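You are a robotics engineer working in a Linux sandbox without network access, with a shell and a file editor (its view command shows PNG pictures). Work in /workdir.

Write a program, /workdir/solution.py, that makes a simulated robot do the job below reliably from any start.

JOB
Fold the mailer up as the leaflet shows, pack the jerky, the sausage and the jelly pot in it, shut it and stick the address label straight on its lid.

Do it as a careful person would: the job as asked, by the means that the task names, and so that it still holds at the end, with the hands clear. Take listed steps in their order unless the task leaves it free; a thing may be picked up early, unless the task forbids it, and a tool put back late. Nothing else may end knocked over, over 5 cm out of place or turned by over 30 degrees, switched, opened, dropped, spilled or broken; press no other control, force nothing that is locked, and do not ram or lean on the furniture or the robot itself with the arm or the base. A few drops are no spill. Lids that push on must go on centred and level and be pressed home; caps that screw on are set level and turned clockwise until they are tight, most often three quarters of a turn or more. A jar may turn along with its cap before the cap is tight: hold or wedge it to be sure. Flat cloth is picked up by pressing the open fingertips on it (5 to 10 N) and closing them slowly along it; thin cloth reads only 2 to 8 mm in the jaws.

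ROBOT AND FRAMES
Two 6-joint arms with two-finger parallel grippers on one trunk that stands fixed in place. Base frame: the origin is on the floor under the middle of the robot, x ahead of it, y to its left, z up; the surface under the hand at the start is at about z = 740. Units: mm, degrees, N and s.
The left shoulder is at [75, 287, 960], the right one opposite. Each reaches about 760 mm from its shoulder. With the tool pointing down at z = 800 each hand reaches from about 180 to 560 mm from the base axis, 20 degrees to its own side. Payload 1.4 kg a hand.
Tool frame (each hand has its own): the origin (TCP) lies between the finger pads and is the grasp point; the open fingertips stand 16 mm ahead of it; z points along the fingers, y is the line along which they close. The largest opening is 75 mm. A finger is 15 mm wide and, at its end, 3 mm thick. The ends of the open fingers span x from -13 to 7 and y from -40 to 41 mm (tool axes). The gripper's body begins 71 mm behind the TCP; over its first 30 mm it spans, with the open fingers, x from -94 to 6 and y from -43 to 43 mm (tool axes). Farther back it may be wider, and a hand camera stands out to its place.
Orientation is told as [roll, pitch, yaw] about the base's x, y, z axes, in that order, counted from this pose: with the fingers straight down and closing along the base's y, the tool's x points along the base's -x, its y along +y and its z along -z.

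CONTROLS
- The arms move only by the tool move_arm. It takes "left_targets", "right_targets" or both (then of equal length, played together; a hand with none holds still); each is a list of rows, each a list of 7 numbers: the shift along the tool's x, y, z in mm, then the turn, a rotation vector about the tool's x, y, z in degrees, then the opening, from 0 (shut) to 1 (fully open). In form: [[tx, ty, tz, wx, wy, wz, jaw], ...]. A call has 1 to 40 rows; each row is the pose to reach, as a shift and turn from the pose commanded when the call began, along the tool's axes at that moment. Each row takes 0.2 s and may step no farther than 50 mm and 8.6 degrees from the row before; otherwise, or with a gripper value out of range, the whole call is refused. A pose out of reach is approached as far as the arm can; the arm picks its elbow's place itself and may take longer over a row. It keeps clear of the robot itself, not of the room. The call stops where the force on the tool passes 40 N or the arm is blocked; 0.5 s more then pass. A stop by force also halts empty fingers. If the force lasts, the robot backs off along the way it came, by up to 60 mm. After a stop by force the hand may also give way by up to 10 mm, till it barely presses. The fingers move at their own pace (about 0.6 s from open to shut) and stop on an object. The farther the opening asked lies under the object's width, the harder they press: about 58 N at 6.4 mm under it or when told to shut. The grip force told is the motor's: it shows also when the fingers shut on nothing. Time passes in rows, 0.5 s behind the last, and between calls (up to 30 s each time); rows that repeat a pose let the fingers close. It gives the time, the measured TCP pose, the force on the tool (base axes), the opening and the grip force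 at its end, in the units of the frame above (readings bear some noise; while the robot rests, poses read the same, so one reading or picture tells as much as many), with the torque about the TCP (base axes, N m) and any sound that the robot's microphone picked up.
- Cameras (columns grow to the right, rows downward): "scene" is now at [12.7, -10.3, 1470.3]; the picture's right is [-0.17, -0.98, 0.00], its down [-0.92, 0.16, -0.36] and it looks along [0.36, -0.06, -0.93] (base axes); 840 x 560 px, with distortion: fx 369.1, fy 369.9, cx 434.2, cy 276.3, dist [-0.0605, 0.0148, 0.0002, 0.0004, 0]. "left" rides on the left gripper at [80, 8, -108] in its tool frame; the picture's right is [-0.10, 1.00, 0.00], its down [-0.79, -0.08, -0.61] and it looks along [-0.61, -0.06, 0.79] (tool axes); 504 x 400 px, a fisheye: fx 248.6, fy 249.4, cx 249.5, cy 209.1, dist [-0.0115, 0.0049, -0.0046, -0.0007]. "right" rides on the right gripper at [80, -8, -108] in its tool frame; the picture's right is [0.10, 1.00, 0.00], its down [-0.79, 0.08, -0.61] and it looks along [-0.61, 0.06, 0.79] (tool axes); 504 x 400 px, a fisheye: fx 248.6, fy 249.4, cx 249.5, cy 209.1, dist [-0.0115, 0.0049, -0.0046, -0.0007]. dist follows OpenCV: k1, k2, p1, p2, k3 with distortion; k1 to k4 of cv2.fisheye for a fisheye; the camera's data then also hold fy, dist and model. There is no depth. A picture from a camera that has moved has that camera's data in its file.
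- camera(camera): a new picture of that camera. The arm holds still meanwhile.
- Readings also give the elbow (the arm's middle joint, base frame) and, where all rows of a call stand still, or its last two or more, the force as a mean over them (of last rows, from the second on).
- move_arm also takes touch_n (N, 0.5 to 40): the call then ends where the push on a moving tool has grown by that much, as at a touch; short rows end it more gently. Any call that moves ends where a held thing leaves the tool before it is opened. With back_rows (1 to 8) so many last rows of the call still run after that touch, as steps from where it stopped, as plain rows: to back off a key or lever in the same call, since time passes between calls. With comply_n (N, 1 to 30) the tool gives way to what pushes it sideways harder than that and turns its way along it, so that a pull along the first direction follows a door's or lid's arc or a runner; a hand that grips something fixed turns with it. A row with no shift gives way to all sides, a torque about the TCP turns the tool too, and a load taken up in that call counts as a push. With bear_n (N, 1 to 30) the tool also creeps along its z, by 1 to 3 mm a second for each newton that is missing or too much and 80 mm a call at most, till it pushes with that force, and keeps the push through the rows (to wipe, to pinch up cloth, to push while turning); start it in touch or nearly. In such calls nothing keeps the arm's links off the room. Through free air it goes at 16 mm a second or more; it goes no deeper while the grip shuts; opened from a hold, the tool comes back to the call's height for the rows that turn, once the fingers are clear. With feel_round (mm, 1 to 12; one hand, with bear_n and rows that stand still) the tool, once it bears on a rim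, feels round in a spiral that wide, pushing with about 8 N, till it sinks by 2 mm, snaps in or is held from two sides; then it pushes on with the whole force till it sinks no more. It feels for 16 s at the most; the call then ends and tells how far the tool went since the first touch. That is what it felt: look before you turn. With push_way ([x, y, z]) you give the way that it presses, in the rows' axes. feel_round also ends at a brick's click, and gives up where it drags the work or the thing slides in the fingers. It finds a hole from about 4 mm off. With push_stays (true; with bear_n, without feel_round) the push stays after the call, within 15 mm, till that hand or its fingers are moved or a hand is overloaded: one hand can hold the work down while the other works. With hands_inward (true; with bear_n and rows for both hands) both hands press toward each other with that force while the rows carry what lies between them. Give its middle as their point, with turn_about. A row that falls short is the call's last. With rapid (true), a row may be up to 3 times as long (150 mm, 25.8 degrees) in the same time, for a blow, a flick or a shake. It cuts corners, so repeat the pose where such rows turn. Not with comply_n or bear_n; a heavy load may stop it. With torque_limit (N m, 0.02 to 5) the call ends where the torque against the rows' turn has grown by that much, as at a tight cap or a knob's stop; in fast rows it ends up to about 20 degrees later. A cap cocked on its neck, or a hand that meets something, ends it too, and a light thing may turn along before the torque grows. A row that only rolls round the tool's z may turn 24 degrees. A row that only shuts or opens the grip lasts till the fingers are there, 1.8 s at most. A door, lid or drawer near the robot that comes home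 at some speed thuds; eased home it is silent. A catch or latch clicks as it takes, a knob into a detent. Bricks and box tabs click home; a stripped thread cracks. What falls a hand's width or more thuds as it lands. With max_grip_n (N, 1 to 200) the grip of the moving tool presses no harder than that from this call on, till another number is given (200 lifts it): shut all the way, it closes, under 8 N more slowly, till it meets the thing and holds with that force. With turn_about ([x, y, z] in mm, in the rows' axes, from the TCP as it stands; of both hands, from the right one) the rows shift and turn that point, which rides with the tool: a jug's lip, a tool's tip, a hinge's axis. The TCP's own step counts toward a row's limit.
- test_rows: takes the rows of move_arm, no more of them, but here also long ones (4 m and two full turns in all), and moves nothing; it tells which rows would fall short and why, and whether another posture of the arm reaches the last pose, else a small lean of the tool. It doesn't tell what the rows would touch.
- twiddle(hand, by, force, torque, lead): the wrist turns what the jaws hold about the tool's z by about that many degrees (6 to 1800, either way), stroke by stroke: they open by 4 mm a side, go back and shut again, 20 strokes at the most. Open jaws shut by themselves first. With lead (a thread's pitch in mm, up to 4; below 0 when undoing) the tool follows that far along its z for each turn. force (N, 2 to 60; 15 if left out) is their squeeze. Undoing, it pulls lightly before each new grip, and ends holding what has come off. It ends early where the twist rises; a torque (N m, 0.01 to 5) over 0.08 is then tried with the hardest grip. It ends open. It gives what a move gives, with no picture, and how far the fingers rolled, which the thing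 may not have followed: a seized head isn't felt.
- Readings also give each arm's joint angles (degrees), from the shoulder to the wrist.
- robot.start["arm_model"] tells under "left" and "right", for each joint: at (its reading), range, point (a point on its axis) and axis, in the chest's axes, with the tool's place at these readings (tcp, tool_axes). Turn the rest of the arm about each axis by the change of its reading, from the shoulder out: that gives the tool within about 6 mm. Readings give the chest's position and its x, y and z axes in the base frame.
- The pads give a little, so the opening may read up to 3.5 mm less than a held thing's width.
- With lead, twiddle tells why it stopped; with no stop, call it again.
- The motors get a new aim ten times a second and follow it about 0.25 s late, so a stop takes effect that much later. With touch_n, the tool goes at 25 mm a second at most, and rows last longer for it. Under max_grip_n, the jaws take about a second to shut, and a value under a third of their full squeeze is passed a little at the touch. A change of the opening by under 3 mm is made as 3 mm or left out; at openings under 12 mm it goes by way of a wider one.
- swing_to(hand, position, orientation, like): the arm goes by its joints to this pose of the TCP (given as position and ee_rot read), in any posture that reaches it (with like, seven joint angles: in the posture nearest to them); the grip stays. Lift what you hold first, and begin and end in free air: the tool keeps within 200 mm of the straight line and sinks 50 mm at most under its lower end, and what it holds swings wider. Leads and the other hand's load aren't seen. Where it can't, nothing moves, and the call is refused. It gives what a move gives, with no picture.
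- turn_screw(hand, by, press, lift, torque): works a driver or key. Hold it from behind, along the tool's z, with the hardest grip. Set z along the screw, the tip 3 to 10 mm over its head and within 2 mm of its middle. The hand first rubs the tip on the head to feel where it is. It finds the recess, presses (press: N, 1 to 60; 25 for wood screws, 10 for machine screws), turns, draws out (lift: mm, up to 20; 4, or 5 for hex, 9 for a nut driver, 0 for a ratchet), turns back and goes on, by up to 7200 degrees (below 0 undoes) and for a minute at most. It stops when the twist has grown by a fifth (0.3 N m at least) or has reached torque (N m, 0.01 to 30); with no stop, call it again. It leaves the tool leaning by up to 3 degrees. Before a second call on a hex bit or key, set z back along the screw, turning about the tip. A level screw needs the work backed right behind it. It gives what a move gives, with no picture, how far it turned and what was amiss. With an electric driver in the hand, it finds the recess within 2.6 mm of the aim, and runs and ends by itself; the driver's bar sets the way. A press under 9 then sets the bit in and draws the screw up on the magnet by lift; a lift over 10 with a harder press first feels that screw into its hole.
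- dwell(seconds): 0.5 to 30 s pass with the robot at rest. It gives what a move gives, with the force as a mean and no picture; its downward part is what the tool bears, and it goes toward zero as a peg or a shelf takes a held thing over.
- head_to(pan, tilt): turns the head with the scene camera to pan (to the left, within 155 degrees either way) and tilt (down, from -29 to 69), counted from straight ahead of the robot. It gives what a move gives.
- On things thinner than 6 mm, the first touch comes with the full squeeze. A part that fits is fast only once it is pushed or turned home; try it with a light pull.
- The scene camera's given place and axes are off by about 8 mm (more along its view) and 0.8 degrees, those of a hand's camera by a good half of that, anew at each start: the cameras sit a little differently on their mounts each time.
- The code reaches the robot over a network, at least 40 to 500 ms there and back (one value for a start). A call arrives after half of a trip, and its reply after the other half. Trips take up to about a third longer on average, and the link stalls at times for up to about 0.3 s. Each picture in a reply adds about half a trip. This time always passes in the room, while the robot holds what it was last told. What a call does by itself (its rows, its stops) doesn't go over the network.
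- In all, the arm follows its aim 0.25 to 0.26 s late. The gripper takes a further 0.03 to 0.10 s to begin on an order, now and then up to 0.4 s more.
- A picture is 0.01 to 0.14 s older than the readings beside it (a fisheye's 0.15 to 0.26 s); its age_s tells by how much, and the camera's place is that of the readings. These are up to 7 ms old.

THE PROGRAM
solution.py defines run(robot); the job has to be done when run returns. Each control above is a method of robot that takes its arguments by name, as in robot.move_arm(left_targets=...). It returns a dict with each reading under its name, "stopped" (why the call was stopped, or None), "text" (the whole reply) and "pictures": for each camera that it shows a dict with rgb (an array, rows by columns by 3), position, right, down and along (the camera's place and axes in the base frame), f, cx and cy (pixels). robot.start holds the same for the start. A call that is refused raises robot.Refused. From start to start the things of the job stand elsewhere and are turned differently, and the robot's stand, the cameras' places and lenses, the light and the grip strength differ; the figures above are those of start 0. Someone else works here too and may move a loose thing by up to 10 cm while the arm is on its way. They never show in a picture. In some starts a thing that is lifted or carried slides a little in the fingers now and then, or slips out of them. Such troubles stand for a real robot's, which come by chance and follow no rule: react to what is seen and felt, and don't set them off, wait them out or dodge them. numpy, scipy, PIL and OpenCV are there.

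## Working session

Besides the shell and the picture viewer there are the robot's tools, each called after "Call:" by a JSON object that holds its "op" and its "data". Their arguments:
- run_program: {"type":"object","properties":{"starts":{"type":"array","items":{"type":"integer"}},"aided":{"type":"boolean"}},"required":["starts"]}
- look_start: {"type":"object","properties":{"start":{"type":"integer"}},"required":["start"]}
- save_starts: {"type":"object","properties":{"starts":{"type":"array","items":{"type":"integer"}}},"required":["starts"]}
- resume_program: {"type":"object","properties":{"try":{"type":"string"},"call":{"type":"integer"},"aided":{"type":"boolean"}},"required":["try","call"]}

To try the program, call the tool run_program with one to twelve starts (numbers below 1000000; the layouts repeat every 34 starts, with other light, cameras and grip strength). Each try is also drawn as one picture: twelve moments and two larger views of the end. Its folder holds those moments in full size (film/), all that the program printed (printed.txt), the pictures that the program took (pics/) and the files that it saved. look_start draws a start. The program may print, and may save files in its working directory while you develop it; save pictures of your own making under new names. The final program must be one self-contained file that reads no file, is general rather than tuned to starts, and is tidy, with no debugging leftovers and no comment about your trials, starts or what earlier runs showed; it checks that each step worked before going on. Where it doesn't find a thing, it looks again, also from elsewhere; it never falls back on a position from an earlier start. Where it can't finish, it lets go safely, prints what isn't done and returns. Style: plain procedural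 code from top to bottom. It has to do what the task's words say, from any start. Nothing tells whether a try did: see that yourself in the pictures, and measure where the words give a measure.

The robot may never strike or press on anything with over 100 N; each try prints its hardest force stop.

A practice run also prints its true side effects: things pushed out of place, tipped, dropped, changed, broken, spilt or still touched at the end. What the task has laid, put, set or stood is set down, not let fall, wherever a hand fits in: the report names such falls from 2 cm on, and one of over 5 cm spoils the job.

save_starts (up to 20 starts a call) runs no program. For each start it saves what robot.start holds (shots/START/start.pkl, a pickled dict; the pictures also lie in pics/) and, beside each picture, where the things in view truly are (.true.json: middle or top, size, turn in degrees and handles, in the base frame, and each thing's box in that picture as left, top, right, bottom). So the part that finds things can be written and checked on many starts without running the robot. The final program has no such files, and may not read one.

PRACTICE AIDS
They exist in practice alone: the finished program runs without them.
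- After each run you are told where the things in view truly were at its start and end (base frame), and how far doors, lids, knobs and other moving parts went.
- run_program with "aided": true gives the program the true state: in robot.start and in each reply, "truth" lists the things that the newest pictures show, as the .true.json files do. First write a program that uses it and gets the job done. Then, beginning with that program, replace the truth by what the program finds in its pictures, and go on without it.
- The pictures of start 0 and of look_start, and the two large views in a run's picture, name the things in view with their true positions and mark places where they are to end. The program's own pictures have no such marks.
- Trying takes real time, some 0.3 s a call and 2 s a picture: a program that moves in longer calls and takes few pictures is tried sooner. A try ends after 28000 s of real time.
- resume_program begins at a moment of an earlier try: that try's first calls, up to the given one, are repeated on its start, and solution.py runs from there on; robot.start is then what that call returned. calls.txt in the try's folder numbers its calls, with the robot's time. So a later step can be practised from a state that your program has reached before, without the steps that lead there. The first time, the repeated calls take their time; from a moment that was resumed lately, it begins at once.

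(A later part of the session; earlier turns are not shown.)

```bash
cd /workdir; cat src/1_core.py
```

```text
"""Fold a mailer from its flat blank, pack three foods in it, shut it and label it.

The arms and cameras are first calibrated on the flat blank. From then on a jointed model of the
card is fitted to the pictures before and after each step. Units: mm, degrees, N.
A pose is (TCP position, tool axes as columns, jaw gap), where None keeps what is commanded.
Mailer axes: origin on the table under the middle of the floor, x to its right, y to its lid.
"""
from contextlib import suppress
from itertools import product
from types import SimpleNamespace

import cv2
import numpy as np
from scipy.ndimage import map_coordinates
from scipy.spatial.transform import Rotation

S = SimpleNamespace()  # all that is known about the robot and the things
X, Y, Z = np.eye(3)
TABLE_Z = 740.0
SIDE = {'left': 1, 'right': -1}
OTHER = {'left': 'right', 'right': 'left'}


class Failure(Exception):
    """A step cannot be done."""


# ---------------------------------------------------------------- geometry

def vec(*values):
    return np.array(values, float)


def unit(v):
    return v / np.linalg.norm(v, axis=-1, keepdims=True)


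def cos_sin(angle):
    return np.cos(np.radians(angle)), np.sin(np.radians(angle))


def wrap(angle):
    return (angle + 180) % 360 - 180


def rot(axis, angle):
    x, y, z = axis
    c, s = cos_sin(angle)
    k = np.array([[0, -z, y], [z, 0, -x], [-y, x, 0]])
    return np.eye(3) + s * k + (1 - c) * k @ k


def from_turn(turn):
    return Rotation.from_rotvec(turn, degrees=True).as_matrix()


def to_turn(R):
    return Rotation.from_matrix(R).as_rotvec(degrees=True)


def frame(z, x):
    """Tool axes with the fingers along z and the camera's side toward x."""
    z = unit(z)
    x = unit(x - z * (x @ z))
    return np.column_stack([x, np.cross(z, x), z])


def tilted(way, tilt, camera_side):
    """Tool axes that point down, with the fingertips leading toward `way` by `tilt`."""
    c, s = cos_sin(tilt)
    return frame(way * s - Z * c, camera_side * (1, 1, 0))


def tip(point, R, gap=None, x=0, y=0):
    """The pose that puts the spot (x, y) of the fingertips' plane at `point`."""
    return point - R @ vec(x, y, TIP[2]), R, gap


def against(point, normal, R):
    """The pose whose shut fingertips touch a panel's middle plane at `point`, pushing along `normal`."""
    return tip(point - normal * (1.5 + np.abs(normal @ R) @ (6.5, 3, 0)), R, 0)


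# ---------------------------------------------------------------- arms

DOWN = np.diag([-1.0, 1, -1])
TIP = vec(0, 0, 16)
OPEN = 75
LIMITS = vec([-148, 173], [-88, 118], [40, 175], [-88, 88], [2, 178], [-118, 118])
STIFFNESS = vec(80, 80, 80, 10, 10, 10)  # N m / rad
LEVERS = vec(.5, .5, .45, .25, .18, .06)  # about the longest lever of the fingertips at each joint, m
SAG = vec(0, 1.8, 0, 3.5, 4.5, 4.5)  # unread bend of each joint per metre of the hand's lever
HAND_BALLS = vec([90, 0, -118, 26], [-44, 0, -115, 32], [-44, 0, -170, 34], [-80, 0, -80, 18],
                 [0, 47, -62, 14], [0, -47, -62, 14])  # x, y, z and radius in the tool's frame
# An arm's errors: six joint offsets, a shift of the whole arm, shift and turn of its camera.
ARM_SPREAD = vec(1, 1, 1, 3, 3, 3, 15, 6, 5, 5, 5, 5, .5, .5, .5)


def shoulder(hand):
    return vec(60, 300 * SIDE[hand], 960)


def forward(hand, q):
    """TCP position, tool axes and Jacobian (per radian, in metres) at these joint angles."""
    s = SIDE[hand]
    links = ((-s * Z, q[0], (20, 0, 0)), (Y, q[1], (0, 0, 264)), (Y, q[2] - 90, (245, 0, 60)),
             (Y, q[3] - 90, (0, 0, -74)), (s * X, q[4] - 90, (0, 0, 0)), (s * Z, q[5], (-44, 0, -166.3)))
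    p, R, points, axes = shoulder(hand), np.eye(3), [], []
    for axis, angle, link in links:
        points.append(p)
        axes.append(R @ axis)
        R = R @ rot(axis, angle)
        p = p + R @ link
    return p, R @ DOWN, np.hstack([np.cross(axes, p - points) / 1000, axes]).T


def inverse(hand, p, R):
    """Joint angles for a pose. Beyond reach the elbow comes out stretched, outside its limits."""
    s = SIDE[hand]
    d = p - R @ vec(44, 0, 166.3) - shoulder(hand)
    bearing = np.degrees(np.arctan2(d[1], d[0]))
    m = rot(Z, -bearing) @ R @ DOWN
    pitch, roll = np.degrees(np.arctan2([m[0, 2], m[1, 0]], [m[2, 2], m[1, 1]]))
    swing = np.degrees(np.arcsin(np.clip(-m[1, 2], -1, 1)))
    wrist = vec(np.hypot(d[0], d[1]) - 20, 0, d[2]) + rot(Y, pitch) @ vec(0, 0, 74)
    upper, fore = 264, np.hypot(245, 60)
    bend = np.arccos(np.clip((wrist @ wrist - upper ** 2 - fore ** 2) / (2 * upper * fore), -1, 1))
    lift = np.degrees(np.arctan2(wrist[0], wrist[2]) - np.arctan2(fore * np.sin(bend), upper + fore * np.cos(bend)))
    elbow = np.degrees(bend + np.arctan2(60, 245))
    return vec(-s * bearing, lift, elbow, wrap(pitch - lift - elbow + 180), 90 + s * swing, s * roll)


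def torques(R, jacobian, force, at):
    return jacobian.T @ np.r_[force, np.cross(R @ at / 1000, force)]


def joint_error(hand, q, errors):
    _, R, jacobian = forward(hand, q)
    return errors[:6] + SAG * torques(R, jacobian, -Z, vec(-20, 0, -90))


def true_pose(hand, q, errors):
    """Where the tool truly is when its motors read q."""
    p, R, _ = forward(hand, q + joint_error(hand, q, errors))
    return p + errors[6:9], R


def true_joints(hand, pose):
    return inverse(hand, pose[0] - S.errors[hand][6:9], pose[1])


def motor_joints(hand, pose):
    q = true_joints(hand, pose)
    return q - joint_error(hand, q, S.errors[hand])


def margin(hand, pose):
    """How far the nearest joint stays from its limit; below zero the pose is out of reach."""
    q = true_joints(hand, pose)
    q = np.array([q, q - S.errors[hand][:6]])
    return min((q - LIMITS[:, 0]).min(), (LIMITS[:, 1] - q).min())


def ease(hand, pose):
    """The lesser of the joints' margin and the hand's room from the shelf that carries the arms."""
    p, R, _ = forward(hand, motor_joints(hand, pose))
    x, y, z = (p + HAND_BALLS[:, :3] @ R.T).T
    outside = np.linalg.norm(np.clip([x - 152, np.abs(y) - 450, np.abs(z - 848) - 26], 0, None), axis=0)
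    return min(margin(hand, pose), (outside - HAND_BALLS[:, 3]).min() - 15)


def read_pose(hand):
    turn = Rotation.from_euler('xyz', S.reply[hand + '_ee_rot'], degrees=True)
    return vec(*S.reply[hand + '_position']), turn.as_matrix() @ DOWN


def read_joints(hand):
    return inverse(hand, *read_pose(hand))


def jaw_gap(hand):
    return S.reply[hand + '_finger_gap']


def where(hand, at=TIP):
    """The true place of a point of the tool."""
    p, R = true_pose(hand, read_joints(hand), S.errors[hand])
    return p + R @ at


def commanded(hand):
    p, R, gap = S.command[hand]
    return *true_pose(hand, inverse(hand, p, R), S.errors[hand]), gap


def lean(hand, pose, force, at=TIP):
    """The pose to command so that the soft arm stands at `pose` and pushes with `force`."""
    q = true_joints(hand, pose)
    _, R, jacobian = forward(hand, q)
    p, R, _ = forward(hand, q + np.degrees(torques(R, jacobian, force, at) / STIFFNESS))
    return p + S.errors[hand][6:9], R, pose[2]


def felt(hand, at=TIP):
    """The force that the tool exerts, from how far the joints trail their command."""
    q = read_joints(hand)
    _, R, jacobian = forward(hand, q)
    weight = 1 / vec(.7, 1, 1, .1, .1, .1)
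    per_newton = np.column_stack([torques(R, jacobian, axis, at) for axis in (X, Y, Z)])
    load = STIFFNESS * np.radians(inverse(hand, *S.command[hand][:2]) - q)
    return np.linalg.lstsq(per_newton * weight[:, None], load * weight, rcond=None)[0]


def call(control, **arguments):
    try:
        reply = getattr(S.robot, control)(**arguments)
    except S.robot.Refused as refusal:
        raise Failure(f'{control} was refused: {refusal}') from refusal
    if 'left_position' in reply:
        S.reply = {key: value for key, value in reply.items() if key != 'pictures'}
    S.clicks += str(reply.get('heard')).count('click')
    return reply


def dwell(seconds):
    call('dwell', seconds=seconds)


def cut_into_rows(paths, step, turn):
    """Rows for the hands' paths, played together, each with the number of its way point."""
    now, rows = {hand: commanded(hand) for hand in paths}, []
    for number, goals in enumerate(zip(*paths.values())):
        goal = {hand: [old if new is None else new for old, new in zip(now[hand], pose)]
                for hand, pose in zip(paths, goals)}
        shift = {hand: goal[hand][0] - now[hand][0] for hand in paths}
        twist = {hand: to_turn(now[hand][1].T @ goal[hand][1]) for hand in paths}
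        count = int(max(max(np.linalg.norm(shift[hand]) / step, np.linalg.norm(twist[hand]) / turn)
                        for hand in paths)) + 1
        for share in np.arange(1, count + 1) / count:
            row = {}
            for hand, (p, R, gap) in now.items():
                pose = p + shift[hand] * share, R @ from_turn(twist[hand] * share)
                row[hand] = (*forward(hand, motor_joints(hand, pose))[:2], gap + (goal[hand][2] - gap) * share)
            rows.append((number, row))
        now = goal
    return rows


def send(rows, options):
    """One move_arm call; tells why it ended early, or None."""
    targets = {}
    for hand in rows[0]:
        p0, R0, _ = S.command[hand]
        targets[hand + '_targets'] = [[*(R0.T @ (p - p0)).tolist(), *to_turn(R0.T @ R).tolist(),
                                       float(np.clip(gap / OPEN, 0, 1))] for p, R, gap in (row[hand] for row in rows)]
    reply = call('move_arm', **targets, **options)
    S.command.update(rows[-1])
    short = any('out of reach' in key for key in reply)
    for hand in SIDE if reply['stopped'] else rows[0] if short else ():
        S.command[hand] = (*read_pose(hand), S.command[hand][2])
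        S.adrift.add(hand)
    return reply['stopped'] or ('out of reach' if short else None)


def move_hands(paths, step=30, turn=8, **options):
    """Take one or both hands through their way points; tells why they stopped early, or None."""
    resting = {hand: [commanded(hand)] for hand in SIDE if hand not in paths}
    for _ in range(3):
        rows, stop = cut_into_rows(paths, step, turn), None
        while rows and not stop:
            batch, rows = rows[:40], rows[40:]
            stop = send([row for _, row in batch], options)
        if stop and resting:  # a stop also takes the push off a hand that holds the card down
            send([row for _, row in cut_into_rows(resting, 10, turn)], {})
        if not stop or 'left the tool' not in stop:
            break
        # Card that slides between the jaws is reported as a lost load: go on from that row.
        reached = min(batch, key=lambda item: sum(
            np.linalg.norm(p - S.command[hand][0]) + abs(gap - jaw_gap(hand)) for hand, (p, _, gap) in item[1].items()))
        paths = {hand: path[reached[0]:] for hand, path in paths.items()}
    return stop


def move(hand, *poses, **options):
    return move_hands({hand: list(poses)}, **options)


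def jaws(hand, gap, force=200):
    move(hand, (None, None, gap), max_grip_n=force)


def follow(hand, poses, limit):
    """Push something along: overshoot each pose by as much as the joints give way just then, up to `limit` N."""
    for pose in poses:
        give = inverse(hand, *S.command[hand][:2]) - read_joints(hand)
        most = 1 + np.degrees(limit * LEVERS / STIFFNESS)
        p, R, _ = forward(hand, true_joints(hand, pose) + give / max(1, np.abs(give / most).max()))
        move(hand, (p + S.errors[hand][6:9], R, pose[2]), step=15)


def lift_off(*hands, height=100):
    """Take the push off these hands where they stand, and raise them."""
    poses = {hand: true_pose(hand, read_joints(hand), S.errors[hand]) for hand in hands}
    move_hands({hand: [(p + 3 * Z, R, None), (p + height * Z, R, None)] for hand, (p, R) in poses.items()}, step=20)


def travel(hand, goal, height=0):
    """A long move, by the joints, with the fingertips no lower than at either end or than `height`."""
    for _ in range(2):
        start, path = commanded(hand), []
        lowest = max(TABLE_Z + height, min((p + R @ TIP)[2] for p, R, _ in (start, goal)))
        q0, q1 = true_joints(hand, start), true_joints(hand, goal)
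        for q in np.linspace(q0, q1, int(np.abs(q1 - q0).max() / 6) + 2):
            p, R, _ = forward(hand, q)
            p = p + S.errors[hand][6:9]
            path.append((p + Z * max(0, lowest - (p + R @ TIP)[2]), R, None))
        stop = move(hand, *path, goal, step=45)
        if not stop or np.linalg.norm(where(hand) - goal[0] - goal[1] @ TIP) < 25:
            return
        lift_off(hand, height=50)
    raise Failure(f'the {hand} hand could not get there: {stop}')


def park(*hands):
    """Put the open hands aside, where their cameras see the middle of the table."""
    for hand in hands:
        outward = unit(vec(-.2, SIDE[hand], 0))
        travel(hand, tip(vec(350, 350 * SIDE[hand], 965), tilted(-outward, 30, outward), OPEN))
        if hand in S.adrift:  # after a stop the command is known only roughly: name it outright
            p, R, _ = S.command[hand]
            call('swing_to', hand=hand, position=p.tolist(),
                 orientation=Rotation.from_matrix(R @ DOWN).as_euler('xyz', degrees=True).tolist(),
                 like=np.insert(inverse(hand, p, R), 2, 0).tolist())
            S.adrift.discard(hand)
```

```bash
cd /workdir; cat src/4_fold.py
```

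```text
# ---------------------------------------------------------------- lifting flat panels

def hold_down(hand, point, R, bias):
    """Press the floor on the table with shut fingertips."""
    travel(hand, tip(point + 110 * Z, R, 0))
    touch = tip(point + 4 * Z, R)
    move(hand, tip(point + 25 * Z, R), step=25)
    move(hand, touch, lean(hand, touch, -4 * Z), step=8)
    spot = vec(*point[:2], where(hand)[2])
    if spot[2] > TABLE_Z + 12:
        raise Failure(f'the {hand} hand did not get down to the floor of the mailer')
    for force in (19, 15, 12):
        if not move(hand, lean(hand, tip(spot, R), bias - force * Z), step=6):
            break


def toward_robot(way):
    across = np.cross(Z, way)
    return across if across[0] < 0 else -across


def lifter(hand, edge, way, radius):
    """What a hand needs to swing a panel up: its free edge, the way to its hinge and how far that is."""
    camera_side = toward_robot(way)
    return SimpleNamespace(hand=hand, edge=edge, way=way, radius=radius, camera_side=camera_side, ground=0, shift=0,
                           face=3 * np.sign(frame(-Z, camera_side)[:, 1] @ way))


def at_edge(lift, ahead, height, push=0, up=0, tilt=-8, back=0):
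    """Shut fingertips, flat side first, `ahead` of where the edge lay; `back` leans the hand toward the robot."""
    R = rot(np.cross(Z, lift.camera_side), back) @ tilted(lift.way, tilt, lift.camera_side)
    pose = tip(lift.edge + ahead * lift.way + (lift.ground + height) * Z, R, 0, y=lift.face)
    return lean(lift.hand, pose, push * lift.way + up * Z)


def on_arc(lift, angle, reach, force=0, push=0, tilt=45, back=0, under=2):
    """Fingertips on the panel's underside, `reach` from its hinge; `push` is a force toward the hinge."""
    c, s = cos_sin(angle)
    return at_edge(lift, lift.shift + lift.radius - reach * c - under * s, reach * s + under * (.75 - c),
                   push * c + force * s, force * c - push * s, tilt, back)


def got_to(lift):
    offset = where(lift.hand, vec(0, lift.face, TIP[2])) - lift.edge
    return offset @ lift.way, offset[2] - lift.ground


def creep_to_edge(lift, aim):
    """The fingertips would stick on the table, so they float just over it until the edge stops them."""
    height = 1.5
    move(lift.hand, at_edge(lift, aim - 4, height + 3), at_edge(lift, aim, height), step=6)
    for _ in range(14):
        ahead, over = got_to(lift)
        if aim - ahead > 12 or ahead > 9:
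            break
        height += np.clip(1 - over, -1, 1)
        aim += 3.5 * (abs(1 - over) < .7 or aim - ahead > 6)
        move(lift.hand, at_edge(lift, ahead, height, .17 * (aim - ahead)))
    ahead = got_to(lift)[0]
    move(lift.hand, *[at_edge(lift, ahead, 0, 1.5, -2.5)] * 2, at_edge(lift, ahead, 0, 2.8, -1), step=4)
    lift.shift = np.clip(got_to(lift)[0], -8, 8)


def hook(lift, first_lift, crease):
    """Get the fingertips under the free edge of a flat panel and lift it by 20 degrees.

    The edge is first raised by friction and let go, which leaves a gap under it for the second
    go. `crease` is the force that bends it.
    """
    hand = lift.hand
    travel(hand, at_edge(lift, -18, 90))
    move(hand, at_edge(lift, -18, 15), step=25)
    move(hand, at_edge(lift, -16, 3), at_edge(lift, -16, 0, 0, -3), step=8)
    lift.ground += np.clip(got_to(lift)[1], -5, 5)
    move(hand, at_edge(lift, -16, 5))
    creep_to_edge(lift, -12)
    move(hand, *(at_edge(lift, lift.shift, first_lift + more, 2.8, 2.2) for more in (-1, 0)), step=3)
    move(hand, at_edge(lift, lift.shift - 12, first_lift + 2), step=10)
    creep_to_edge(lift, lift.shift - 10)
    firm, yielding = max(2.8, crease), 10 if crease > 3 else 20
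    arc = [on_arc(lift, angle, lift.radius, 1 + crease * min(1, angle / yielding), 2.8 if angle < 5 else firm, tilt, under=0)
           for angle, tilt in ((1, 0), (2, 10), (3, 20), (4, 30), (6, 40), (8, 45), (12, 45), (16, 45), (20, 45))]
    move(hand, *arc[:6], step=5)
    move(hand, *arc[6:], step=8)


# ---------------------------------------------------------------- front and back wall

def overbend(lift, start, tilt, force):
    """Bend a wall far over, until its ears meet the sides with this force, so that it springs back to upright."""
    follow(lift.hand, [on_arc(lift, angle, 56, tilt=tilt) for angle in (*np.arange(start, 140, 8), 143)], 22)
    for angle in np.arange(146, 163, 2):
        follow(lift.hand, [on_arc(lift, angle, 56, tilt=tilt)], 26)
        c, s = cos_sin(angle)
        if felt(lift.hand) @ (s * lift.way + c * Z) > force:
            break
    dwell(20)
    move(lift.hand, on_arc(lift, 130, 56, 4, tilt=tilt), on_arc(lift, 105, 56, 2, tilt=tilt),
         on_arc(lift, 75, 56, tilt=tilt), on_arc(lift, 25, 56, tilt=55), step=15)


def look_at_walls(**expected):
    """Look with both hands aside. Bending a wall far over also bends its ears and the lid back."""
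    ranges = {'front': (0, 110), 'back': (0, 110), 'lid': (-70, 50)}
    ranges.update({f'{side} {wall} ear': (-50, 130) for side in SIDE for wall in ('front', 'back')})
    park('left', 'right')
    look('left', 'right', **{name: (expected.get(name, S.box[name]), *limits) for name, limits in ranges.items()
                             if name in ('front', 'back') or S.box[PANELS[name][0]] > 30})


def fold_front_wall():
    for _ in range(6):
        way = box_way(0, 1, 0)
        lift = lifter('right', box_point(25, -131, 0), way, 69)
        hold_down('left', box_point(25, 25, 0), tilted(-way, 30, toward_robot(way)), -2.5 * way)
        if S.box['front'] < 25:
            hook(lift, 4, 4.5)
            move('right', on_arc(lift, 30, 66, 4, 3), on_arc(lift, 45, 58, 4, 1),
                 *(on_arc(lift, angle, 55, 4.5) for angle in (60, 75, 85)), step=8)
            look('right', front=(75, 0, 110))
        else:
            travel('right', on_arc(lift, 45, 160))
            move('right', on_arc(lift, 8, 95), on_arc(lift, 12, 60), on_arc(lift, S.box['front'] - 10, 56), step=15)
        if S.box['front'] >= 25:
            overbend(lift, S.box['front'] + 10, 45, 12)
            S.box['front'] = 85
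        move('right', on_arc(lift, 20, 110), on_arc(lift, 45, 160), step=25)
        lift_off('left')
        look_at_walls()
        if S.box['front'] > 72:
            return
    raise Failure('the front wall could not be folded up')


def fold_back_wall():
    """The lid is lifted by its flap; the fingertips then slide down it to the back wall."""
    for _ in range(6):
        way = box_way(0, -1, 0)
        lift = lifter('left', box_point(0, 313, 0), way, 251)
        hold_down('right', box_point(0, -24, 0), tilted(-way, 10, toward_robot(way)), -2.5 * way)
        if S.box['back'] + S.box['lid'] < 30:
            hook(lift, 35, 1.3)
            move('left', on_arc(lift, 22, 240, 1.5, 1, 60), on_arc(lift, 24, 212, 1.5, 1, 70), on_arc(lift, 28, 172, 2, 1, 70),
                 on_arc(lift, 40, 160, 2, 0, 68), on_arc(lift, 55, 150, 2, 0, 66), on_arc(lift, 70, 140, 2, 0, 65), step=15)
            move('left', on_arc(lift, 68, 100, 2, 0, 65), on_arc(lift, 66, 56, 3, 1, 65), on_arc(lift, 85, 56, 5, 0, 60), step=12)
            look('left', back=(80, 0, 110), lid=(0, -40, 40))
        else:
            travel('left', on_arc(lift, 20, 290, tilt=55))
            move('left', on_arc(lift, 14, 255, tilt=62), on_arc(lift, 18, 130, tilt=65), on_arc(lift, 25, 56, tilt=58), step=20)
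        if S.box['back'] >= 25:
            overbend(lift, S.box['back'] + 5, 52, 18)
            S.box.update(back=80, lid=-30)
        move('left', on_arc(lift, 20, 130, tilt=65), on_arc(lift, 20, 255, tilt=62), step=20)
        lift_off('right')
        look_at_walls()
        if S.box['back'] > 68:
            return
    raise Failure('the back wall could not be folded up')


def carrying_poses(hand, heading, goal):
    """Poses that pinch the front wall and slide the mailer toward `goal`, as far as the hand reaches."""
    start = vec(S.box['x'], S.box['y'], S.box['yaw'])
    change = vec(*(goal[:2] - start[:2]), wrap(goal[2] - start[2]))
    along = 35 * np.sign(box_way(1, 0, 0) @ vec(-.5, SIDE[hand], 0)) * (abs(change[2]) > 25)
    poses = []
    for x, y, yaw in np.linspace(start, start + change, 13):
        p, R, _ = tip(vec(x, y, TABLE_Z) + rot(Z, yaw) @ vec(along, -63, 38), frame(-Z, rot(Z, yaw + heading) @ X))
        if min(ease(hand, (p + height * Z, R)) for height in (0, 70)) < 5:
            break
        poses.append(((p, R, None), {'x': x, 'y': y, 'yaw': yaw}))
    return hand, poses


def carry_to(spot):
    """Slide the mailer to a spot by its front wall, in as many bites as it takes."""
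    for _ in range(6):
        if is_at(spot, 12, 5):
            return
        hands = ('right', 'left') if S.box['yaw'] < -50 else ('right',)
        hand, route = max((carrying_poses(hand, heading, vec(*S.spots[spot])) for hand in hands for heading in (0, 180)),
                          key=lambda option: len(option[1]))
        if len(route) < 2:
            break
        (p, R, _), away = route[0][0], box_way(0, -7, 0)
        travel(hand, (p + away + 70 * Z, R, 60))
        move(hand, (p + away + 12 * Z, R, None), (p, R, None), step=20)
        jaws(hand, 0, 30)
        move(hand, *(pose for pose, _ in route[1:]), step=15)
        jaws(hand, 45)
        lift_off(hand, height=70)
        S.box.update(route[-1][1])
        look_at_walls()
    raise Failure('the mailer could not be brought into place')


# ---------------------------------------------------------------- the sides

EAR_ANGLES = (-35, 0, 45, 90, 150)
# At these angles of an ear: the bearing of the wrist from the fingertips, the tilt, the camera's bearing,
# and how far from the hinge and how high the fingertips touch.
EAR_HAND = {'front': ((-58, -58, -42, -10, 12), (20, 39, 45, 48, 44), (-15, -35, -55, -55, -20), [45] * 5, [13] * 5),
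            'back': ((12, 11, 4, -25, -40), (53, 53, 55, 56, 61), (-80, -77, -80, -110, -128),
                     (45, 45, 45, 39, 36), (13, 13, 13, 13, 25))}


def hold_floor(side):
    s = -SIDE[side]
    R = rot(box_way(1, 0, 0), 23) @ tilted(box_way(s, 0, 0), 8, box_way(0, -1, 0))
    hold_down(OTHER[side], box_point(-45 * s, -14, 0), R, box_way(s, 0, 0))


def on_ear(side, wall, angle, off=(0, 0, 0)):
    """Fingertips low down on an ear's outer face; `off` shifts them outward, away from the floor and up."""
    s, e = -SIDE[side], 1 if wall == 'back' else -1
    (c, n), (ce, ne) = cos_sin(S.box[wall]), cos_sin(angle)
    up, inward = vec(0, e * c, n), vec(0, -e * n, c)
    bearing, tilt, camera, reach, height = (np.interp(angle, EAR_ANGLES, values) for values in EAR_HAND[wall])
    outward, camera_side = (box_way(*(rot(Z, turn) @ X * (s, 1, 1))) for turn in (bearing - off[0] / 4, camera))
    point = vec(97.5 * s, 61.5 * e, 1.5) + height * up + reach * (ce * s * X + ne * inward) + vec(s, e, 1) * off
    return against(box_point(*point), box_way(*(ce * inward - ne * s * X)), tilted(-outward, tilt, camera_side))


def fold_ear(side, wall):
    """Push an ear round until it nearly lies against its wall; it springs back to square."""
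    start = np.clip(S.box[f'{side} {wall} ear'] - 22, -55, 60)
    off = (55, 8, 4) if wall == 'back' and start < 40 else (0, 0, 0)
    travel(side, on_ear(side, wall, start, np.add(off, (0, 0, 100))))
    move(side, on_ear(side, wall, start, off), on_ear(side, wall, start), step=20)
    follow(side, [on_ear(side, wall, angle) for angle in (*np.arange(start + 15, 145, 15), 152, 152)], 4)
    dwell(8)
    move(side, *(on_ear(side, wall, angle) for angle in (130, 100, 75, 55)), step=15)
    move(side, on_ear(side, wall, 55, (45, 0, 10)), on_ear(side, wall, 55, (55, 0, 100)), step=25)


def behind_wing(side, back, lid, off=0, x=105):
    """Fingertips `off` behind the lid's wing, with back wall and lid at these angles."""
    s = -SIDE[side]
    (c, n), (cl, nl) = cos_sin(back), cos_sin(back + lid)
    point, normal = box_point(x * s, 61.5 + 69 * c + 80 * cl, 1.5 + 69 * n + 80 * nl), box_way(0, -nl, cl)
    return against(point - off * normal, normal, tilted(unit(box_way(-s, .15, 0)), 66, box_way(0, -1, 0)))


def right_back_wall(side):
    """Push the lid forward until the back ear stands on the floor, and on, so that it weighs less on the wall."""
    start = S.box['back'], S.box['lid']
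    p, R, _ = behind_wing(side, *start, 30, 180)
    travel(side, (p + 40 * Z, R, 0))
    move(side, (p, R, 0), behind_wing(side, *start, 30), step=20)
    follow(side, [behind_wing(side, *angles) for angles in (*np.linspace(start, (92, 12), 7), (92, 12))], 3)
    dwell(4)
    move(side, behind_wing(side, 85, -10), behind_wing(side, 85, -10, 20), behind_wing(side, 85, -10, 20, 180), step=12)
    lift_off(side, height=40)
    S.box.update(back=85, lid=-10)


def right_front_wall(side):
    s = -SIDE[side]
    R = rot(box_way(1, 0, 0), 10) @ tilted(box_way(-s, 0, 0), 20, box_way(-s, -.7, 0))

    def at(y, z, force=0):
        return lean(side, tip(box_point(80 * s, y, z), R, 0), box_way(0, force, 0))

    travel(side, at(-105, 110))
    move(side, at(-105, 45), at(-80, 45), at(-64, 45, 1.5), step=15)
    move(side, at(-95, 50), at(-95, 110), step=20)
    S.box['front'] = 85


def raise_side(side):
    """Stand the side's outer and inner wall up as one; the fingertips stay behind the inner wall."""
    s = -SIDE[side]
    for _ in range(5):
        lift = lifter(side, box_point(246 * s, -8, 0), box_way(-s, 0, 0), 145)
        hook(lift, 20, 1.8)
        move(side, *(on_arc(lift, angle, reach, force, push, tilt, np.interp(angle, (20, 75), (0, 25))) for angle, reach, force, push, tilt in (
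            (30, 138, 1.5, 1, 50), (45, 125, 1.5, 0, 50), (60, 118, 1.5, 0, 45), (75, 118, 2, 0, 45), (88, 118, 2, 0, 45))), step=12)
        look(side, **{side + '_outer': (75, 0, 100), side + '_top': (8, 0, 40), side + '_inner': (8, 0, 40)})
        if S.box[side + ' outer'] > 40:
            p, R, _ = on_arc(lift, 90, 122)
            return in_box(p + R @ TIP)[0] * s - 105.8
    raise Failure(f'the {side} side could not be lifted')


def rolling(side, shift, angle, tilt, force, gap):
    """The inner of the open fingers on the inner wall, which has come over by this angle in all."""
    s, (c, n) = -SIDE[side], cos_sin(angle)
    inward = box_way(-s, 0, 0)
    R = rot(box_way(1, 0, 0), np.interp(angle, (150, 225), (25, 35))) @ tilted(inward, tilt, box_way(0, -1, 0))
    finger = np.sign(R[:, 1] @ inward) * gap / 2
    x = np.interp(angle, (90, 180, 270), (100.9, 98.5, 94)) + 50 * c + np.interp(angle, (90, 180, 270), (4, 2, 1.5)) * n
    z = np.interp(angle, (180, 270), (74, 70)) + 50 * n - 2 * c
    point = box_point(s * (shift + x), np.interp(angle, (150, 225), (-8, 22)), z)
    return lean(side, tip(point, R, gap, y=finger), force * (inward * n + Z * c), vec(0, finger, TIP[2]))


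def roll_over(side, shift):
    """Bend the inner wall over the ears with one finger, while the other keeps the outer wall up."""
    move(side, *(rolling(side, shift, 90, 45, 2.5, gap) for gap in range(0, 76, 15)), step=10)
    move(side, *(rolling(side, shift, *stage) for stage in (
        (105, 42, 4, 75), (120, 36, 4, 75), (135, 28, 4, 75), (150, 18, 4, 75), (165, 8, 4, 75), (185, 0, 4, 72))), step=10)


def regain_side(side):
    """Get the jaws back astride a side that has sprung open."""
    s = -SIDE[side]

    def at(x, z, tilt, gap, force=0):
        R = rot(box_way(1, 0, 0), 25) @ tilted(box_way(-s, 0, 0), tilt, box_way(0, -1, 0))
        finger = np.sign(R[:, 1] @ box_way(s, 0, 0)) * gap / 2
        return lean(side, tip(box_point(s * x, 0, z), R, gap, y=finger), box_way(-s * force, 0, 0))

    travel(side, at(185, 110, 45, OPEN))
    move(side, at(185, 35, 45, OPEN), at(140, 35, 45, OPEN, 1), at(104, 45, 45, OPEN, 3), at(104, 55, 20, 62, 3), step=12)


def astride(side, shift, height, gap, down=0, pitch=45):
    """Both fingers down along the double wall; at the full pitch the crook of the hand lies on its top."""
    point = box_point(-SIDE[side] * (shift + 97.5), pitch - 10, height)
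    pose = tip(point, rot(box_way(1, 0, 0), pitch) @ frame(-Z, box_way(0, -1, 0)), gap)
    return lean(side, pose, -down * Z, vec(8, 0, -65))


def lock_side(side, shift):
    """Squeeze the walls together and press the tabs into their slots."""
    move(side, *(rolling(side, shift, angle, 0, force, gap) for angle, force, gap in (
        (200, 3, 62), (212, 3, 52), (225, 2, 44), (240, 1, 34), (250, 1, 30))), step=6)
    lift_off(OTHER[side])
    for height in (12, 16):  # the top must be free to rise while the tabs sweep over the floor
        move(side, astride(side, shift, height, 30, pitch=35), step=5)
        jaws(side, 0)
        if jaw_gap(side) < 15:
            break
    jaws(side, 14)
    move(side, astride(side, shift, 18, 14, 3), step=5)
    for _ in range(3):
        jaws(side, 0, 6)  # a harder grip would keep the walls from sliding on the ears
        move(side, astride(side, shift, 18, 0, 20), step=4)
        jaws(side, 20)
        if S.clicks >= 2:
            break
        move(side, astride(side, shift, 22, 14, 2), step=8)
    move(side, astride(side, shift, 25, 35), step=8)
    move(side, astride(side, shift, 115, 35), step=20)


def wall_ranges():
    return {'front': (S.box['front'], 50, 100), 'back': (S.box['back'], 50, 100), 'lid': (S.box['lid'], -70, 50)}


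def right_walls(side):
    """The ears of a wall that leans outward stand too high for a side to roll over them."""
    if 'back' not in S.fixed:
        right_back_wall(side)
        right_front_wall(side)
        look(side, **wall_ranges())


def fold_ears(side):
    carry_to('right' if side == 'right' else 'rest')
    hold_floor(side)
    for _ in range(4):
        undone = [wall for wall in ('front', 'back') if S.box[f'{side} {wall} ear'] < 78]
        if not undone:
            break
        for wall in undone:
            fold_ear(side, wall)
        look(side, **{f'{side} {wall} ear': (85, -50, 110) for wall in ('front', 'back')}, **wall_ranges())
    else:
        raise Failure(f'the {side} ears could not be folded in')
    right_walls(side)


def fold_side(side):
    """Roll a side over its ears until its tabs are heard to click in and it is seen to stand."""
    shift = raise_side(side)
    roll_over(side, shift)
    for _ in range(4):
        S.clicks = 0
        lock_side(side, shift)
        park('left', 'right')
        locked = {side + ' ' + part: 90 for part in ('outer', 'top', 'inner', 'front ear', 'back ear')}
        S.box.update(locked, front=88, back=88)
        look('left', 'right', lid=(S.box['lid'], -70, 50), **{side + '_outer': (90, 20, 95)})
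        if S.clicks and S.box[side + ' outer'] > 75:
            S.fixed.update(locked, front=88, back=88)
            return S.box.update(S.fixed)
        look('left', 'right', **wall_ranges(), **{side + '_outer': (50, 20, 95), side + '_top': (40, 10, 100), side + '_inner': (70, 30, 120)})
        hold_floor(side)
        right_walls(side)
        regain_side(side)
        shift = 0
    raise Failure(f'the {side} side could not be locked')
```

```bash
cd /workdir; cat src/5_pack.py src/7_label.py src/9_run.py; cat dev/harness.py; cat dev/log.sh
```

```text
# ---------------------------------------------------------------- packing

PACKING = {'sausage': (8, 3), 'jerky': (-11, 3), 'jelly pot': (-10, 23)}  # y in the mailer, height of the foot


def over_mailer(R, y):
    """The left hand's way in over the side wall, clear of the lid, with its fingertips 125 mm up."""
    return [tip(box_point(*point), R) for point in ((-190, -60, 130), (0, -50, 130), (0, y - 8, 115))]


def push_sausage_back(R):
    def at(y, z, force=0, gap=0):
        return lean('left', tip(box_point(0, y, z), R, gap), box_way(0, force, 0))

    move('left', at(8, 55, gap=None), at(-15, 55, gap=None), at(-25, 55), at(-25, 55), at(-28, 22), step=15)
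    move('left', at(-10, 20, 1), at(19, 20, 1.5), at(19, 20, 2.5), step=6)
    move('left', at(5, 25), step=15)


def put_in(name, R):
    """Set the food in the left hand down in the mailer; tells whether it was still held then."""
    y, foot = PACKING[name]
    camera_side = in_box(box_point(0, 0, 0) + R[:, 0])
    R = rot(Z, 180 - np.degrees(np.arctan2(camera_side[1], camera_side[0]))) @ R
    way_in = over_mailer(R, y)
    travel('left', way_in[0])
    if not holds(name):
        return False
    move('left', *way_in[1:], holding_pose(name, box_point(0, y, foot), R, 45))
    over, down = (holding_pose(name, box_point(0, y, foot), R, lift) for lift in (45, 1))
    trail = (where('left') - over[0] - R @ TIP) * (1, 1, 0)
    move('left', (down[0] - .7 * trail, R, None), step=10)
    held = holds(name)
    jaws('left', THINGS[name].size[1] + 9)
    if name == 'sausage':
        push_sausage_back(R)
    move('left', tip(box_point(0, y, 80), R), step=15)
    move('left', *way_in[::-1])
    return held


def lies_in_mailer(name):
    x, y, _ = in_box(S.things[name].place)
    return abs(x) < 92 and abs(y) < 60


def pack(name):
    for _ in range(6):
        choice = pick(name, lambda: grasps(name)[:1])
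        if not choice:
            set_aside(name, room_from([rectangle(box_point(0, 0, 0), S.box['yaw'], 440, 500)]))
            continue
        done = put_in(name, choice[0])
        jaws('left', OPEN)
        park('left')
        look('left')
        if done or locate(name) and lies_in_mailer(name):
            return S.packed.append(name)
    raise Failure(f'the {name} could not be packed')


# ---------------------------------------------------------------- the label

LABEL_SPOT = vec(25, 0, 69)  # on the lid, beside the print
LABEL_REACH = 68  # of the held label beyond the fingertips
LABEL_DROOP = 5
LABELLING_X = 460


def push_mailer_away():
    """The hand that lays the label needs room before the mailer. Two fingertips push it there and square it."""
    way = rot(Z, 3) @ X
    for _ in range(4):
        lack, wall = LABELLING_X - S.box['x'], box_point(0, -68, 25)
        if lack < 15 and S.box['yaw'] > -93:
            return

        def at(ahead, up=0, force=0):
            return lean('left', tip(wall + ahead * way + up * Z, tilted(way, 8, -way), 70), force * way)

        lack = np.clip(lack - 22, 0, 70)
        travel('left', at(-30, 85))
        move('left', at(-30), at(0, 0, 2), at(lack, 0, 2.5), step=12)
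        move('left', at(lack - 25, 5), at(lack - 25, 85), step=20)
        S.box['x'], S.box['y'], _ = box_point(0, 0, 0) + (lack + 22) * way
        park('left')
        look('left')


def label_grip(way, point, tilt, swing, camera, gap):
    """The right hand's lower fingertip at `point`. The plane between the jaws dips toward `way`; the hand swings in it."""
    R = tilted(way, tilt, camera * np.cross(Z, way))
    upward = np.sign(R[2, 1])
    return tip(point, rot(upward * R[:, 1], swing) @ R, gap, y=-upward * gap / 2)


def taking_poses(grip, label):
    """Under the label's free end, up with it between the jaws, and off its backing."""
    way = label_way(label)
    end = label.place + THINGS['label'].face * Z - 42 * way
    return [label_grip(way, end + ahead * way + height * Z, *grip, gap) for ahead, height, gap in (
        (-12, 40, 45), (-12, -12, 45), (13, -20, 45), (13, -10, 45), (11, -2, 45), (13, 6, 45),
        *((13, 6, gap) for gap in range(40, -1, -5)), (13, 6, 0), (18, 20, 0), (26, 40, 0), (30, 65, 0), (30, 78, 0))]


def laying_poses(grip, aside=0):
    """The label's far end onto the lid, the rest after it, and the fingers out from under it."""
    (c, s), reach, far = cos_sin(50), LABEL_REACH, 42
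    return [label_grip(box_way(0, 1, 0), box_point(*(LABEL_SPOT + (aside, far - back, height))), tilt, *grip[1:], gap)
            for back, height, tilt, gap in (
                (reach * s, reach * c + 35, 50, 0), (reach * s, reach * c + 12, 50, 0), (reach * s, reach * c, 50, 0),
                (reach * .88, 30, 55, 0), (reach * .95, 16, 58, 0), (reach * .98, 7, 60, 0),
                (reach * .98, 7, 60, 8), (reach * .98, 7, 60, 16), (92, 7, 60, 16), (100, 70, 45, 16))]


def showing_pose(grip):
    return label_grip(box_way(0, 1, 0), box_point(25, -20, 150), 75, *grip[1:], 0)


def best_grip(label):
    """The ease, in taking and laying, of the best tilt, swing and camera's side for the label; and those."""
    options = []
    for grip in product((45, 40, 35, 30), range(-45, 46, 15), (1, -1)):
        poses = *taking_poses(grip, label), showing_pose(grip), *laying_poses(grip)
        room = min(8, *(ease('right', pose) for pose in poses))
        options.append((3 * room + grip[0] - .3 * abs(grip[1]), room, grip))
    return max(options)[1:]


def shifted(thing, shift):
    return SimpleNamespace(place=thing.place + shift, turn=thing.turn)


def way_out_for_feeder(label):
    """How far to the right the feeder has to slide for its label to be within reach; None if it can stay."""
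    right = np.cross(label_way(label), Z)
    shifts = [distance * right for distance in range(0, 200, 20)
              if not distance or label.place[1] - distance > S.table.right + 90]
    eases = [best_grip(shifted(label, shift))[0] for shift in shifts]
    return shifts[np.argmax(eases)] if eases[0] < min(-3, max(eases)) else None


def slide_feeder(label, shift):
    """Push the feeder that carries this label sideways with two fingertips."""
    way = unit(shift)
    side = label.place + 42 * label_way(label) - 60 * way + 25 * Z

    def at(ahead, up=0):
        return tip(side + ahead * way + up * Z, tilted(way, 25, way), 70, x=7)

    travel('right', at(-20, 85))
    move('right', at(-20), at(0), step=10)
    for _ in range(40):
        ahead = (where('right', vec(7, 0, TIP[2])) - side) @ way
        if ahead > shift @ way - 7:
            break
        follow('right', [at(ahead + 10)], 25)
    move('right', at(ahead - 30), at(ahead - 30, 85), step=20)
    park('right')


def take_label():
    """Peel the label off its feeder; gives the grip, or None if the feeder had been moved."""
    before = locate('label')
    _, grip = best_grip(before)
    p, R, gap = taking_poses(grip, before)[0]
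    travel('right', (p + vec(50, 0, 20), R, gap), 130)
    move('right', (p, R, gap))
    seen = find_thing(take_picture('right'), 'label', before.place, 60)
    if not seen or np.linalg.norm(seen.place - before.place) > 15 or abs(wrap(2 * (seen.turn - before.turn))) > 16:
        return None
    poses = taking_poses(grip, seen)
    move('right', *poses[1:3], step=10)
    move('right', *poses[3:], step=4)
    return grip


def held_label(grip):
    """Show the label to the scene camera: how far it is turned and lies to the left in the jaws, or None."""
    travel('right', showing_pose(grip), 150)
    view = take_picture('scene')
    p, R = true_pose('right', read_joints('right'), S.errors['right'])
    upward, fingertips = R[:, 1] * np.sign(R[2, 1]), p + R @ TIP
    along = rot(upward, -grip[1]) @ R[:, 2]
    plane = np.column_stack([along, np.cross(upward, along), upward]) @ rot(Y, LABEL_DROOP)
    layers, middle = [colour(view, 'white')], fingertips + (LABEL_REACH - 42) * plane[:, 0]
    _, middle, turn = match(view, layers, label_stencil, middle, 24, range(-40, 41, 5), 3, plane)
    score, middle, turn = match(view, layers, label_stencil, middle, 6, turn + np.arange(-5, 5.1, .5), 1, plane)
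    return (turn, (middle - fingertips) @ plane @ rot(Z, turn) @ Y) if score > .35 else None


def press_label(y, gap):
    """The left fingertips over the label and pressing on it: shut on its middle line, or open near its edges."""
    way = box_way(0, 1, 0) if gap else box_way(1, 0, 0)
    point, R = box_point(*(LABEL_SPOT + y * Y)), tilted(way, 35, -way)
    return tip(point + 12 * Z, R, gap), lean('left', tip(point, R, gap), -6 * Z)


def lay_label(grip):
    """Lay the label on the lid, true to its edges, and pin it while the fingers leave; tells whether it was held."""
    held = held_label(grip)
    if not held:
        return False
    turn, aside = held
    poses = laying_poses((grip[0], grip[1] - turn, grip[2]), aside)
    move('right', *poses[:2], step=10)
    move('right', *poses[2:6], step=4)
    over, down = press_label(15, 0)
    travel('left', (over[0] + 50 * Z, *over[1:]))
    move('left', over, down, step=10)
    move('right', *poses[6:9], step=3)
    move('right', poses[9], step=15)
    move('left', over, step=10)
    return True


def stick_label():
    push_mailer_away()
    home = locate('label')
    shift = way_out_for_feeder(home)
    if shift is not None:
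        slide_feeder(home, shift)
    for _ in range(4):
        grip = take_label()
        laid = grip and lay_label(grip)
        park('right')
        if laid:
            break
    else:
        raise Failure('the label could not be brought to the lid')
    for gap, rows in ((0, (0, -18, -36, 36)), (40, (36, 18, 0, -18, -36))):
        for y in rows:
            over, down = press_label(y, gap)
            move('left', over, step=20)
            move('left', down, down, over, step=10)
    lift_off('left', height=60)
    park('left')
    if shift is not None:
        slide_feeder(S.things['label'], -shift)
    view = look('left', 'right')[0]
    label = find_thing(view, 'label', box_point(*LABEL_SPOT), 60, LABEL_SPOT[2] - THINGS['label'].face)
    if not label or abs(wrap(2 * (label.turn - S.box['yaw'] - 90))) > 10:
        raise Failure('the label is not seen to lie straight on the lid')


# ---------------------------------------------------------------- the job

STEPS = (
    ('finding the blank', calibrate),
    ('making room', make_room),
    ('laying out the blank', lay_out_blank),
    ('folding up the front wall', fold_front_wall),
    ('folding up the back wall', fold_back_wall),
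    ('turning', lambda: carry_to('right')),
    ('folding in the right ears', lambda: fold_ears('right')),
    ('locking the right side', lambda: fold_side('right')),
    ('folding in the left ears', lambda: fold_ears('left')),
    ('locking the left side', lambda: fold_side('left')),
    ('packing the sausage', lambda: pack('sausage')),
    ('packing the jerky', lambda: pack('jerky')),
    ('packing the jelly pot', lambda: pack('jelly pot')),
    ('folding in the wings of the lid', crease_wings),
    ('folding in the tuck flap', crease_flap),
    ('shutting the lid', shut_lid),
    ('sticking the label on', stick_label),
)


def begin(robot):
    S.robot, S.reply = robot, robot.start
    S.command = {hand: (*read_pose(hand), min(OPEN, jaw_gap(hand))) for hand in SIDE}
    S.errors = {'scene': np.zeros(6), 'left': np.zeros(15), 'right': np.zeros(15)}
    S.adrift, S.things, S.packed, S.fixed, S.clicks = set(SIDE), {}, [], {}, 0


def let_go():
    """Set down a food that the left hand may hold, and take both hands away."""
    if S.command['left'][2] == 0 and jaw_gap('left') > 25:
        p, R, _ = commanded('left')
        move('left', (p - Z * (where('left')[2] - TABLE_Z - 8), R, None), step=5, touch_n=8)
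    move_hands({hand: [(None, None, np.clip(jaw_gap(hand) + 15, 35, OPEN))] for hand in SIDE})
    lift_off(*SIDE)
    park(*SIDE)


def run(robot):
    begin(robot)
    for number, (_, step) in enumerate(STEPS):
        try:
            step()
        except Failure as failure:
            print(f'Stopped: {failure}. Not done:', ', '.join(name for name, _ in STEPS[number:]))
            with suppress(Failure):
                let_go()
            return
    print('The mailer is folded, packed, shut and labelled.')
import sys,os,glob,pickle,time,traceback; sys.path.insert(0,'/workdir/dev')
import numpy as np, cv2, main
from main import *
np.set_printoptions(precision=1,suppress=True,linewidth=200)
SH={'front':('front wall','F'),'back':('back wall','B'),'lid':('lid','lid'),'flap':('tuck flap','tf')}
for s in('left','right'):
    for a,b,c in(('front ear','front ear','fe'),('back ear','back ear','be'),('wing','lid wing','w'),('outer','outer wall','o'),('top','wall top','t'),('inner','inner wall','i')): SH[f'{s} {a}']=(f'{s} {b}',s[0]+c)
H=SimpleNamespace(n=0,truth={},now={},last={},verbose=0,dump=0,k=0)
def tang(n):
    t=H.now.get('mailer '+SH[n][0]); return t['now'] if t else None
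def changes():
    o=[]; m=H.now.get('mailer')
    if m:
        v=(*m['centre'],m['yaw'],m['tilt'])
        if np.abs(np.subtract(v,H.last.get('M',0))).max()>1.5: H.last['M']=v; o.append('M%.0f,%.0f,%.0f y%.0f t%.0f'%(v[0],v[1],v[2]-741,v[3],v[4]))
    for n in SH:
        a=tang(n)
        if a is not None and abs(a-H.last.get(n,0))>1.4: H.last[n]=a; o.append(f'{SH[n][1]}={a:.0f}')
    for n in FOODS+('address label','label feeder'):
        t=H.now.get(n)
        if t and n not in getattr(S,'packed',()):
            v=(*t['centre'],t['yaw'],t['tilt'])
            if np.abs(np.subtract(v,H.last.get(n,0))).max()>2: H.last[n]=v; o.append(n[:5]+'%.0f,%.0f,%.0f y%.0f t%.0f'%(v[0],v[1],v[2]-740,v[3],v[4]))
    return ' '.join(o)
def caller():
    f=[x for x in traceback.extract_stack() if x.filename.endswith('main.py') and x.name not in('call','send','move','move_hands','jaws','dwell','take_picture','travel','park','look','follow','lift_off','both_hands','<listcomp>')]
    return f'{f[-1].name[:12]}:{f[-1].lineno}' if f else ''
class Spy:
    def __init__(s,r): s.r=r; s.start=r.start; s.Refused=r.Refused
    def __getattr__(s,n):
        def f(**k):
            r=getattr(s.r,n)(**k); H.n+=1
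            if r.get('truth') is not None: H.now={t['name']:t for t in r['truth']}; H.truth.update(H.now)
            c=changes(); x=[f'{k}:{r[k]}'[:150] for k in r if 'out of reach' in k or k=='heard']+([f"STOP {r['stopped']}"[:110]] if r.get('stopped') else [])
            if (c and n!='camera') or x or (H.verbose and n=='move_arm'):
                hs=[h for h in SIDE if h+'_targets' in k]; old=S.reply; t=''
                if hs and hasattr(S,'box'):
                    S.reply=r; t=' '.join(f"{h[0]}{in_box(where(h)).round().astype(int)}g{jaw_gap(h):.0f}".replace('  ',' ') for h in hs); S.reply=old
                print(f"  {H.n} {caller()} {c}",t,*x)
            elif c: print(f"  {H.n} seen {c}")
            return r
        return f
def overlay(v,lines=True):
    im=v.rgb[...,::-1].copy(); g=np.log(.45)/np.log(np.clip(np.median(im)/255,.1,.8)); im=(255*(im/255.)**min(1,g)).astype(np.uint8)
    im=cv2.resize(im,None,fx=2,fy=2,interpolation=cv2.INTER_CUBIC); uv=project(v,card_points(S.box)[0])*2+.5
    for p in np.split(uv,RIM_ENDS)*lines: cv2.polylines(im,[(p*16).astype(np.int32)],True,(0,255,0),1,cv2.LINE_AA,4)
    return im
_look=main.look
def look(*a,**k):
    t0=time.process_time(); before=dict(S.box); V=_look(*a,**k); m=H.truth.get('mailer'); o=''
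    if m:
        T={n:(H.truth.get('mailer '+SH[n][0]) or {}).get('now') for n in SH}
        o=f"err {S.box['x']-m['centre'][0]:.1f},{S.box['y']-m['centre'][1]:.1f},{wrap(S.box['yaw']-m['yaw']):.1f} "+' '.join(f"{SH[n][1]}={S.box[n]:.0f}/{T[n]:.0f}" for n in SH if T[n] is not None and (abs(S.box[n]-T[n])>3 or (n.replace(' ','_') in k or n in k) and abs(T[n]-before[n])>3))
    else: o=f"{S.box['x']:.0f},{S.box['y']:.0f},{S.box['yaw']:.0f} "+' '.join(f"{SH[n][1]}={S.box[n]:.0f}" for n in SH if abs(S.box[n]-before[n])>3)
    print(f"  {H.n} LOOK {caller()} d{disagreement(V[0]):.3f} {time.process_time()-t0:.1f}s",o)
    est=dict(S.box)
    if H.cheat:
        for n in SH:
            if tang(n) is not None or SH[n][0] and H.truth.get('mailer '+SH[n][0]): S.box[n]=H.truth['mailer '+SH[n][0]]['now']
    if H.dump: pickle.dump(dict(before=before,after=est,a=a,k=k,table=S.table,truth=dict(H.truth),views=[{x:y for x,y in vars(v).items() if not(isinstance(y,np.ndarray) and y.ndim==2 and y.size>9)} for v in V]),open(f'look{H.n:04d}.pkl','wb'))
    return V
main.look=look
_ft=main.find_thing
def find_thing(view,name,*a,**k):
    f=_ft(view,name,*a,**k); t=H.now.get('address label' if name=='label' else name)
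    print(f"  {H.n} find {name} {view.camera}",f and f"{f.score:.2f} "+(f"err {(f.place-t['centre'])[:2]} {wrap(2*(f.turn-t['yaw']-90*(name=='label')))/2*(name!='jelly pot'):.0f}" if t else f"{f.place[:2]} {f.turn}")); return f
main.find_thing=find_thing
_hl=main.held_label
def held_label(g):
    r=_hl(g); print('  held',g,r); return r
main.held_label=held_label
_felt=main.felt
def felt(h,*a):
    f=_felt(h,*a); print('  felt',(f@rot(Z,S.box['yaw'])).round(1),in_box(where(h)).round()); return f
main.felt=felt
def key(r): return vec(r['time'],sum(r['left_position']),sum(r['right_position']),sum(r['left_ee_rot']),sum(r['right_ee_rot']))
def drive(robot,stop=99,verbose=0,dump=1,steps=None,after=None,cheat=0):
    begin(Spy(robot)); k=0; out=sys.stdout; t00=time.time(); log=[]
    if robot.start['time']>0:
        d=lambda f:np.abs((vec(*map(float,os.path.basename(f)[:-4].split('_')))-key(robot.start))*[.5,3,3,3,3]).sum()-1e-5*(os.path.getmtime(f)-time.time())
        f=min(glob.glob('/workdir/dev/ck2/*.pkl'),key=d); a,b=pickle.load(open(f,'rb')); vars(S).update(a); vars(H).update(b); k=H.k; print('checkpoint',round(d(f),1),k,H.n)
    H.verbose=verbose; H.cheat=cheat; H.dump=dump; steps=steps or main.STEPS
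    sys.stdout=open('log.txt','w')
    try:
        for i in range(k,len(steps)+1):
            H.k=i
            if i: pickle.dump(({k:v for k,v in vars(S).items() if k not in('robot','reply')},vars(H)),open('/workdir/dev/ck2/%.1f_%.1f_%.1f_%.1f_%.1f.pkl'%tuple(key(S.reply)),'wb'))
            log.append(f'{i}@{H.n}')
            if i>=min(stop,len(steps)): break
            print(f"== {i} {steps[i][0]} call {H.n} t{S.reply['time']:.0f} real {time.time()-t00:.0f}"); steps[i][1]()
        if after: after()
    except Failure as e: print('FAILURE',e); log.append(f'FAILURE {e}')
    except Exception: traceback.print_exc(file=sys.stdout); log.append(traceback.format_exc()[-500:])
    finally: sys.stdout.close(); sys.stdout=out
    print(*log,f'real {time.time()-t00:.0f}s')
#!/bin/bash
d=$(ls -d /workdir/runs/${1}* | sort | tail -1); echo $d; cat $d/log.txt
```

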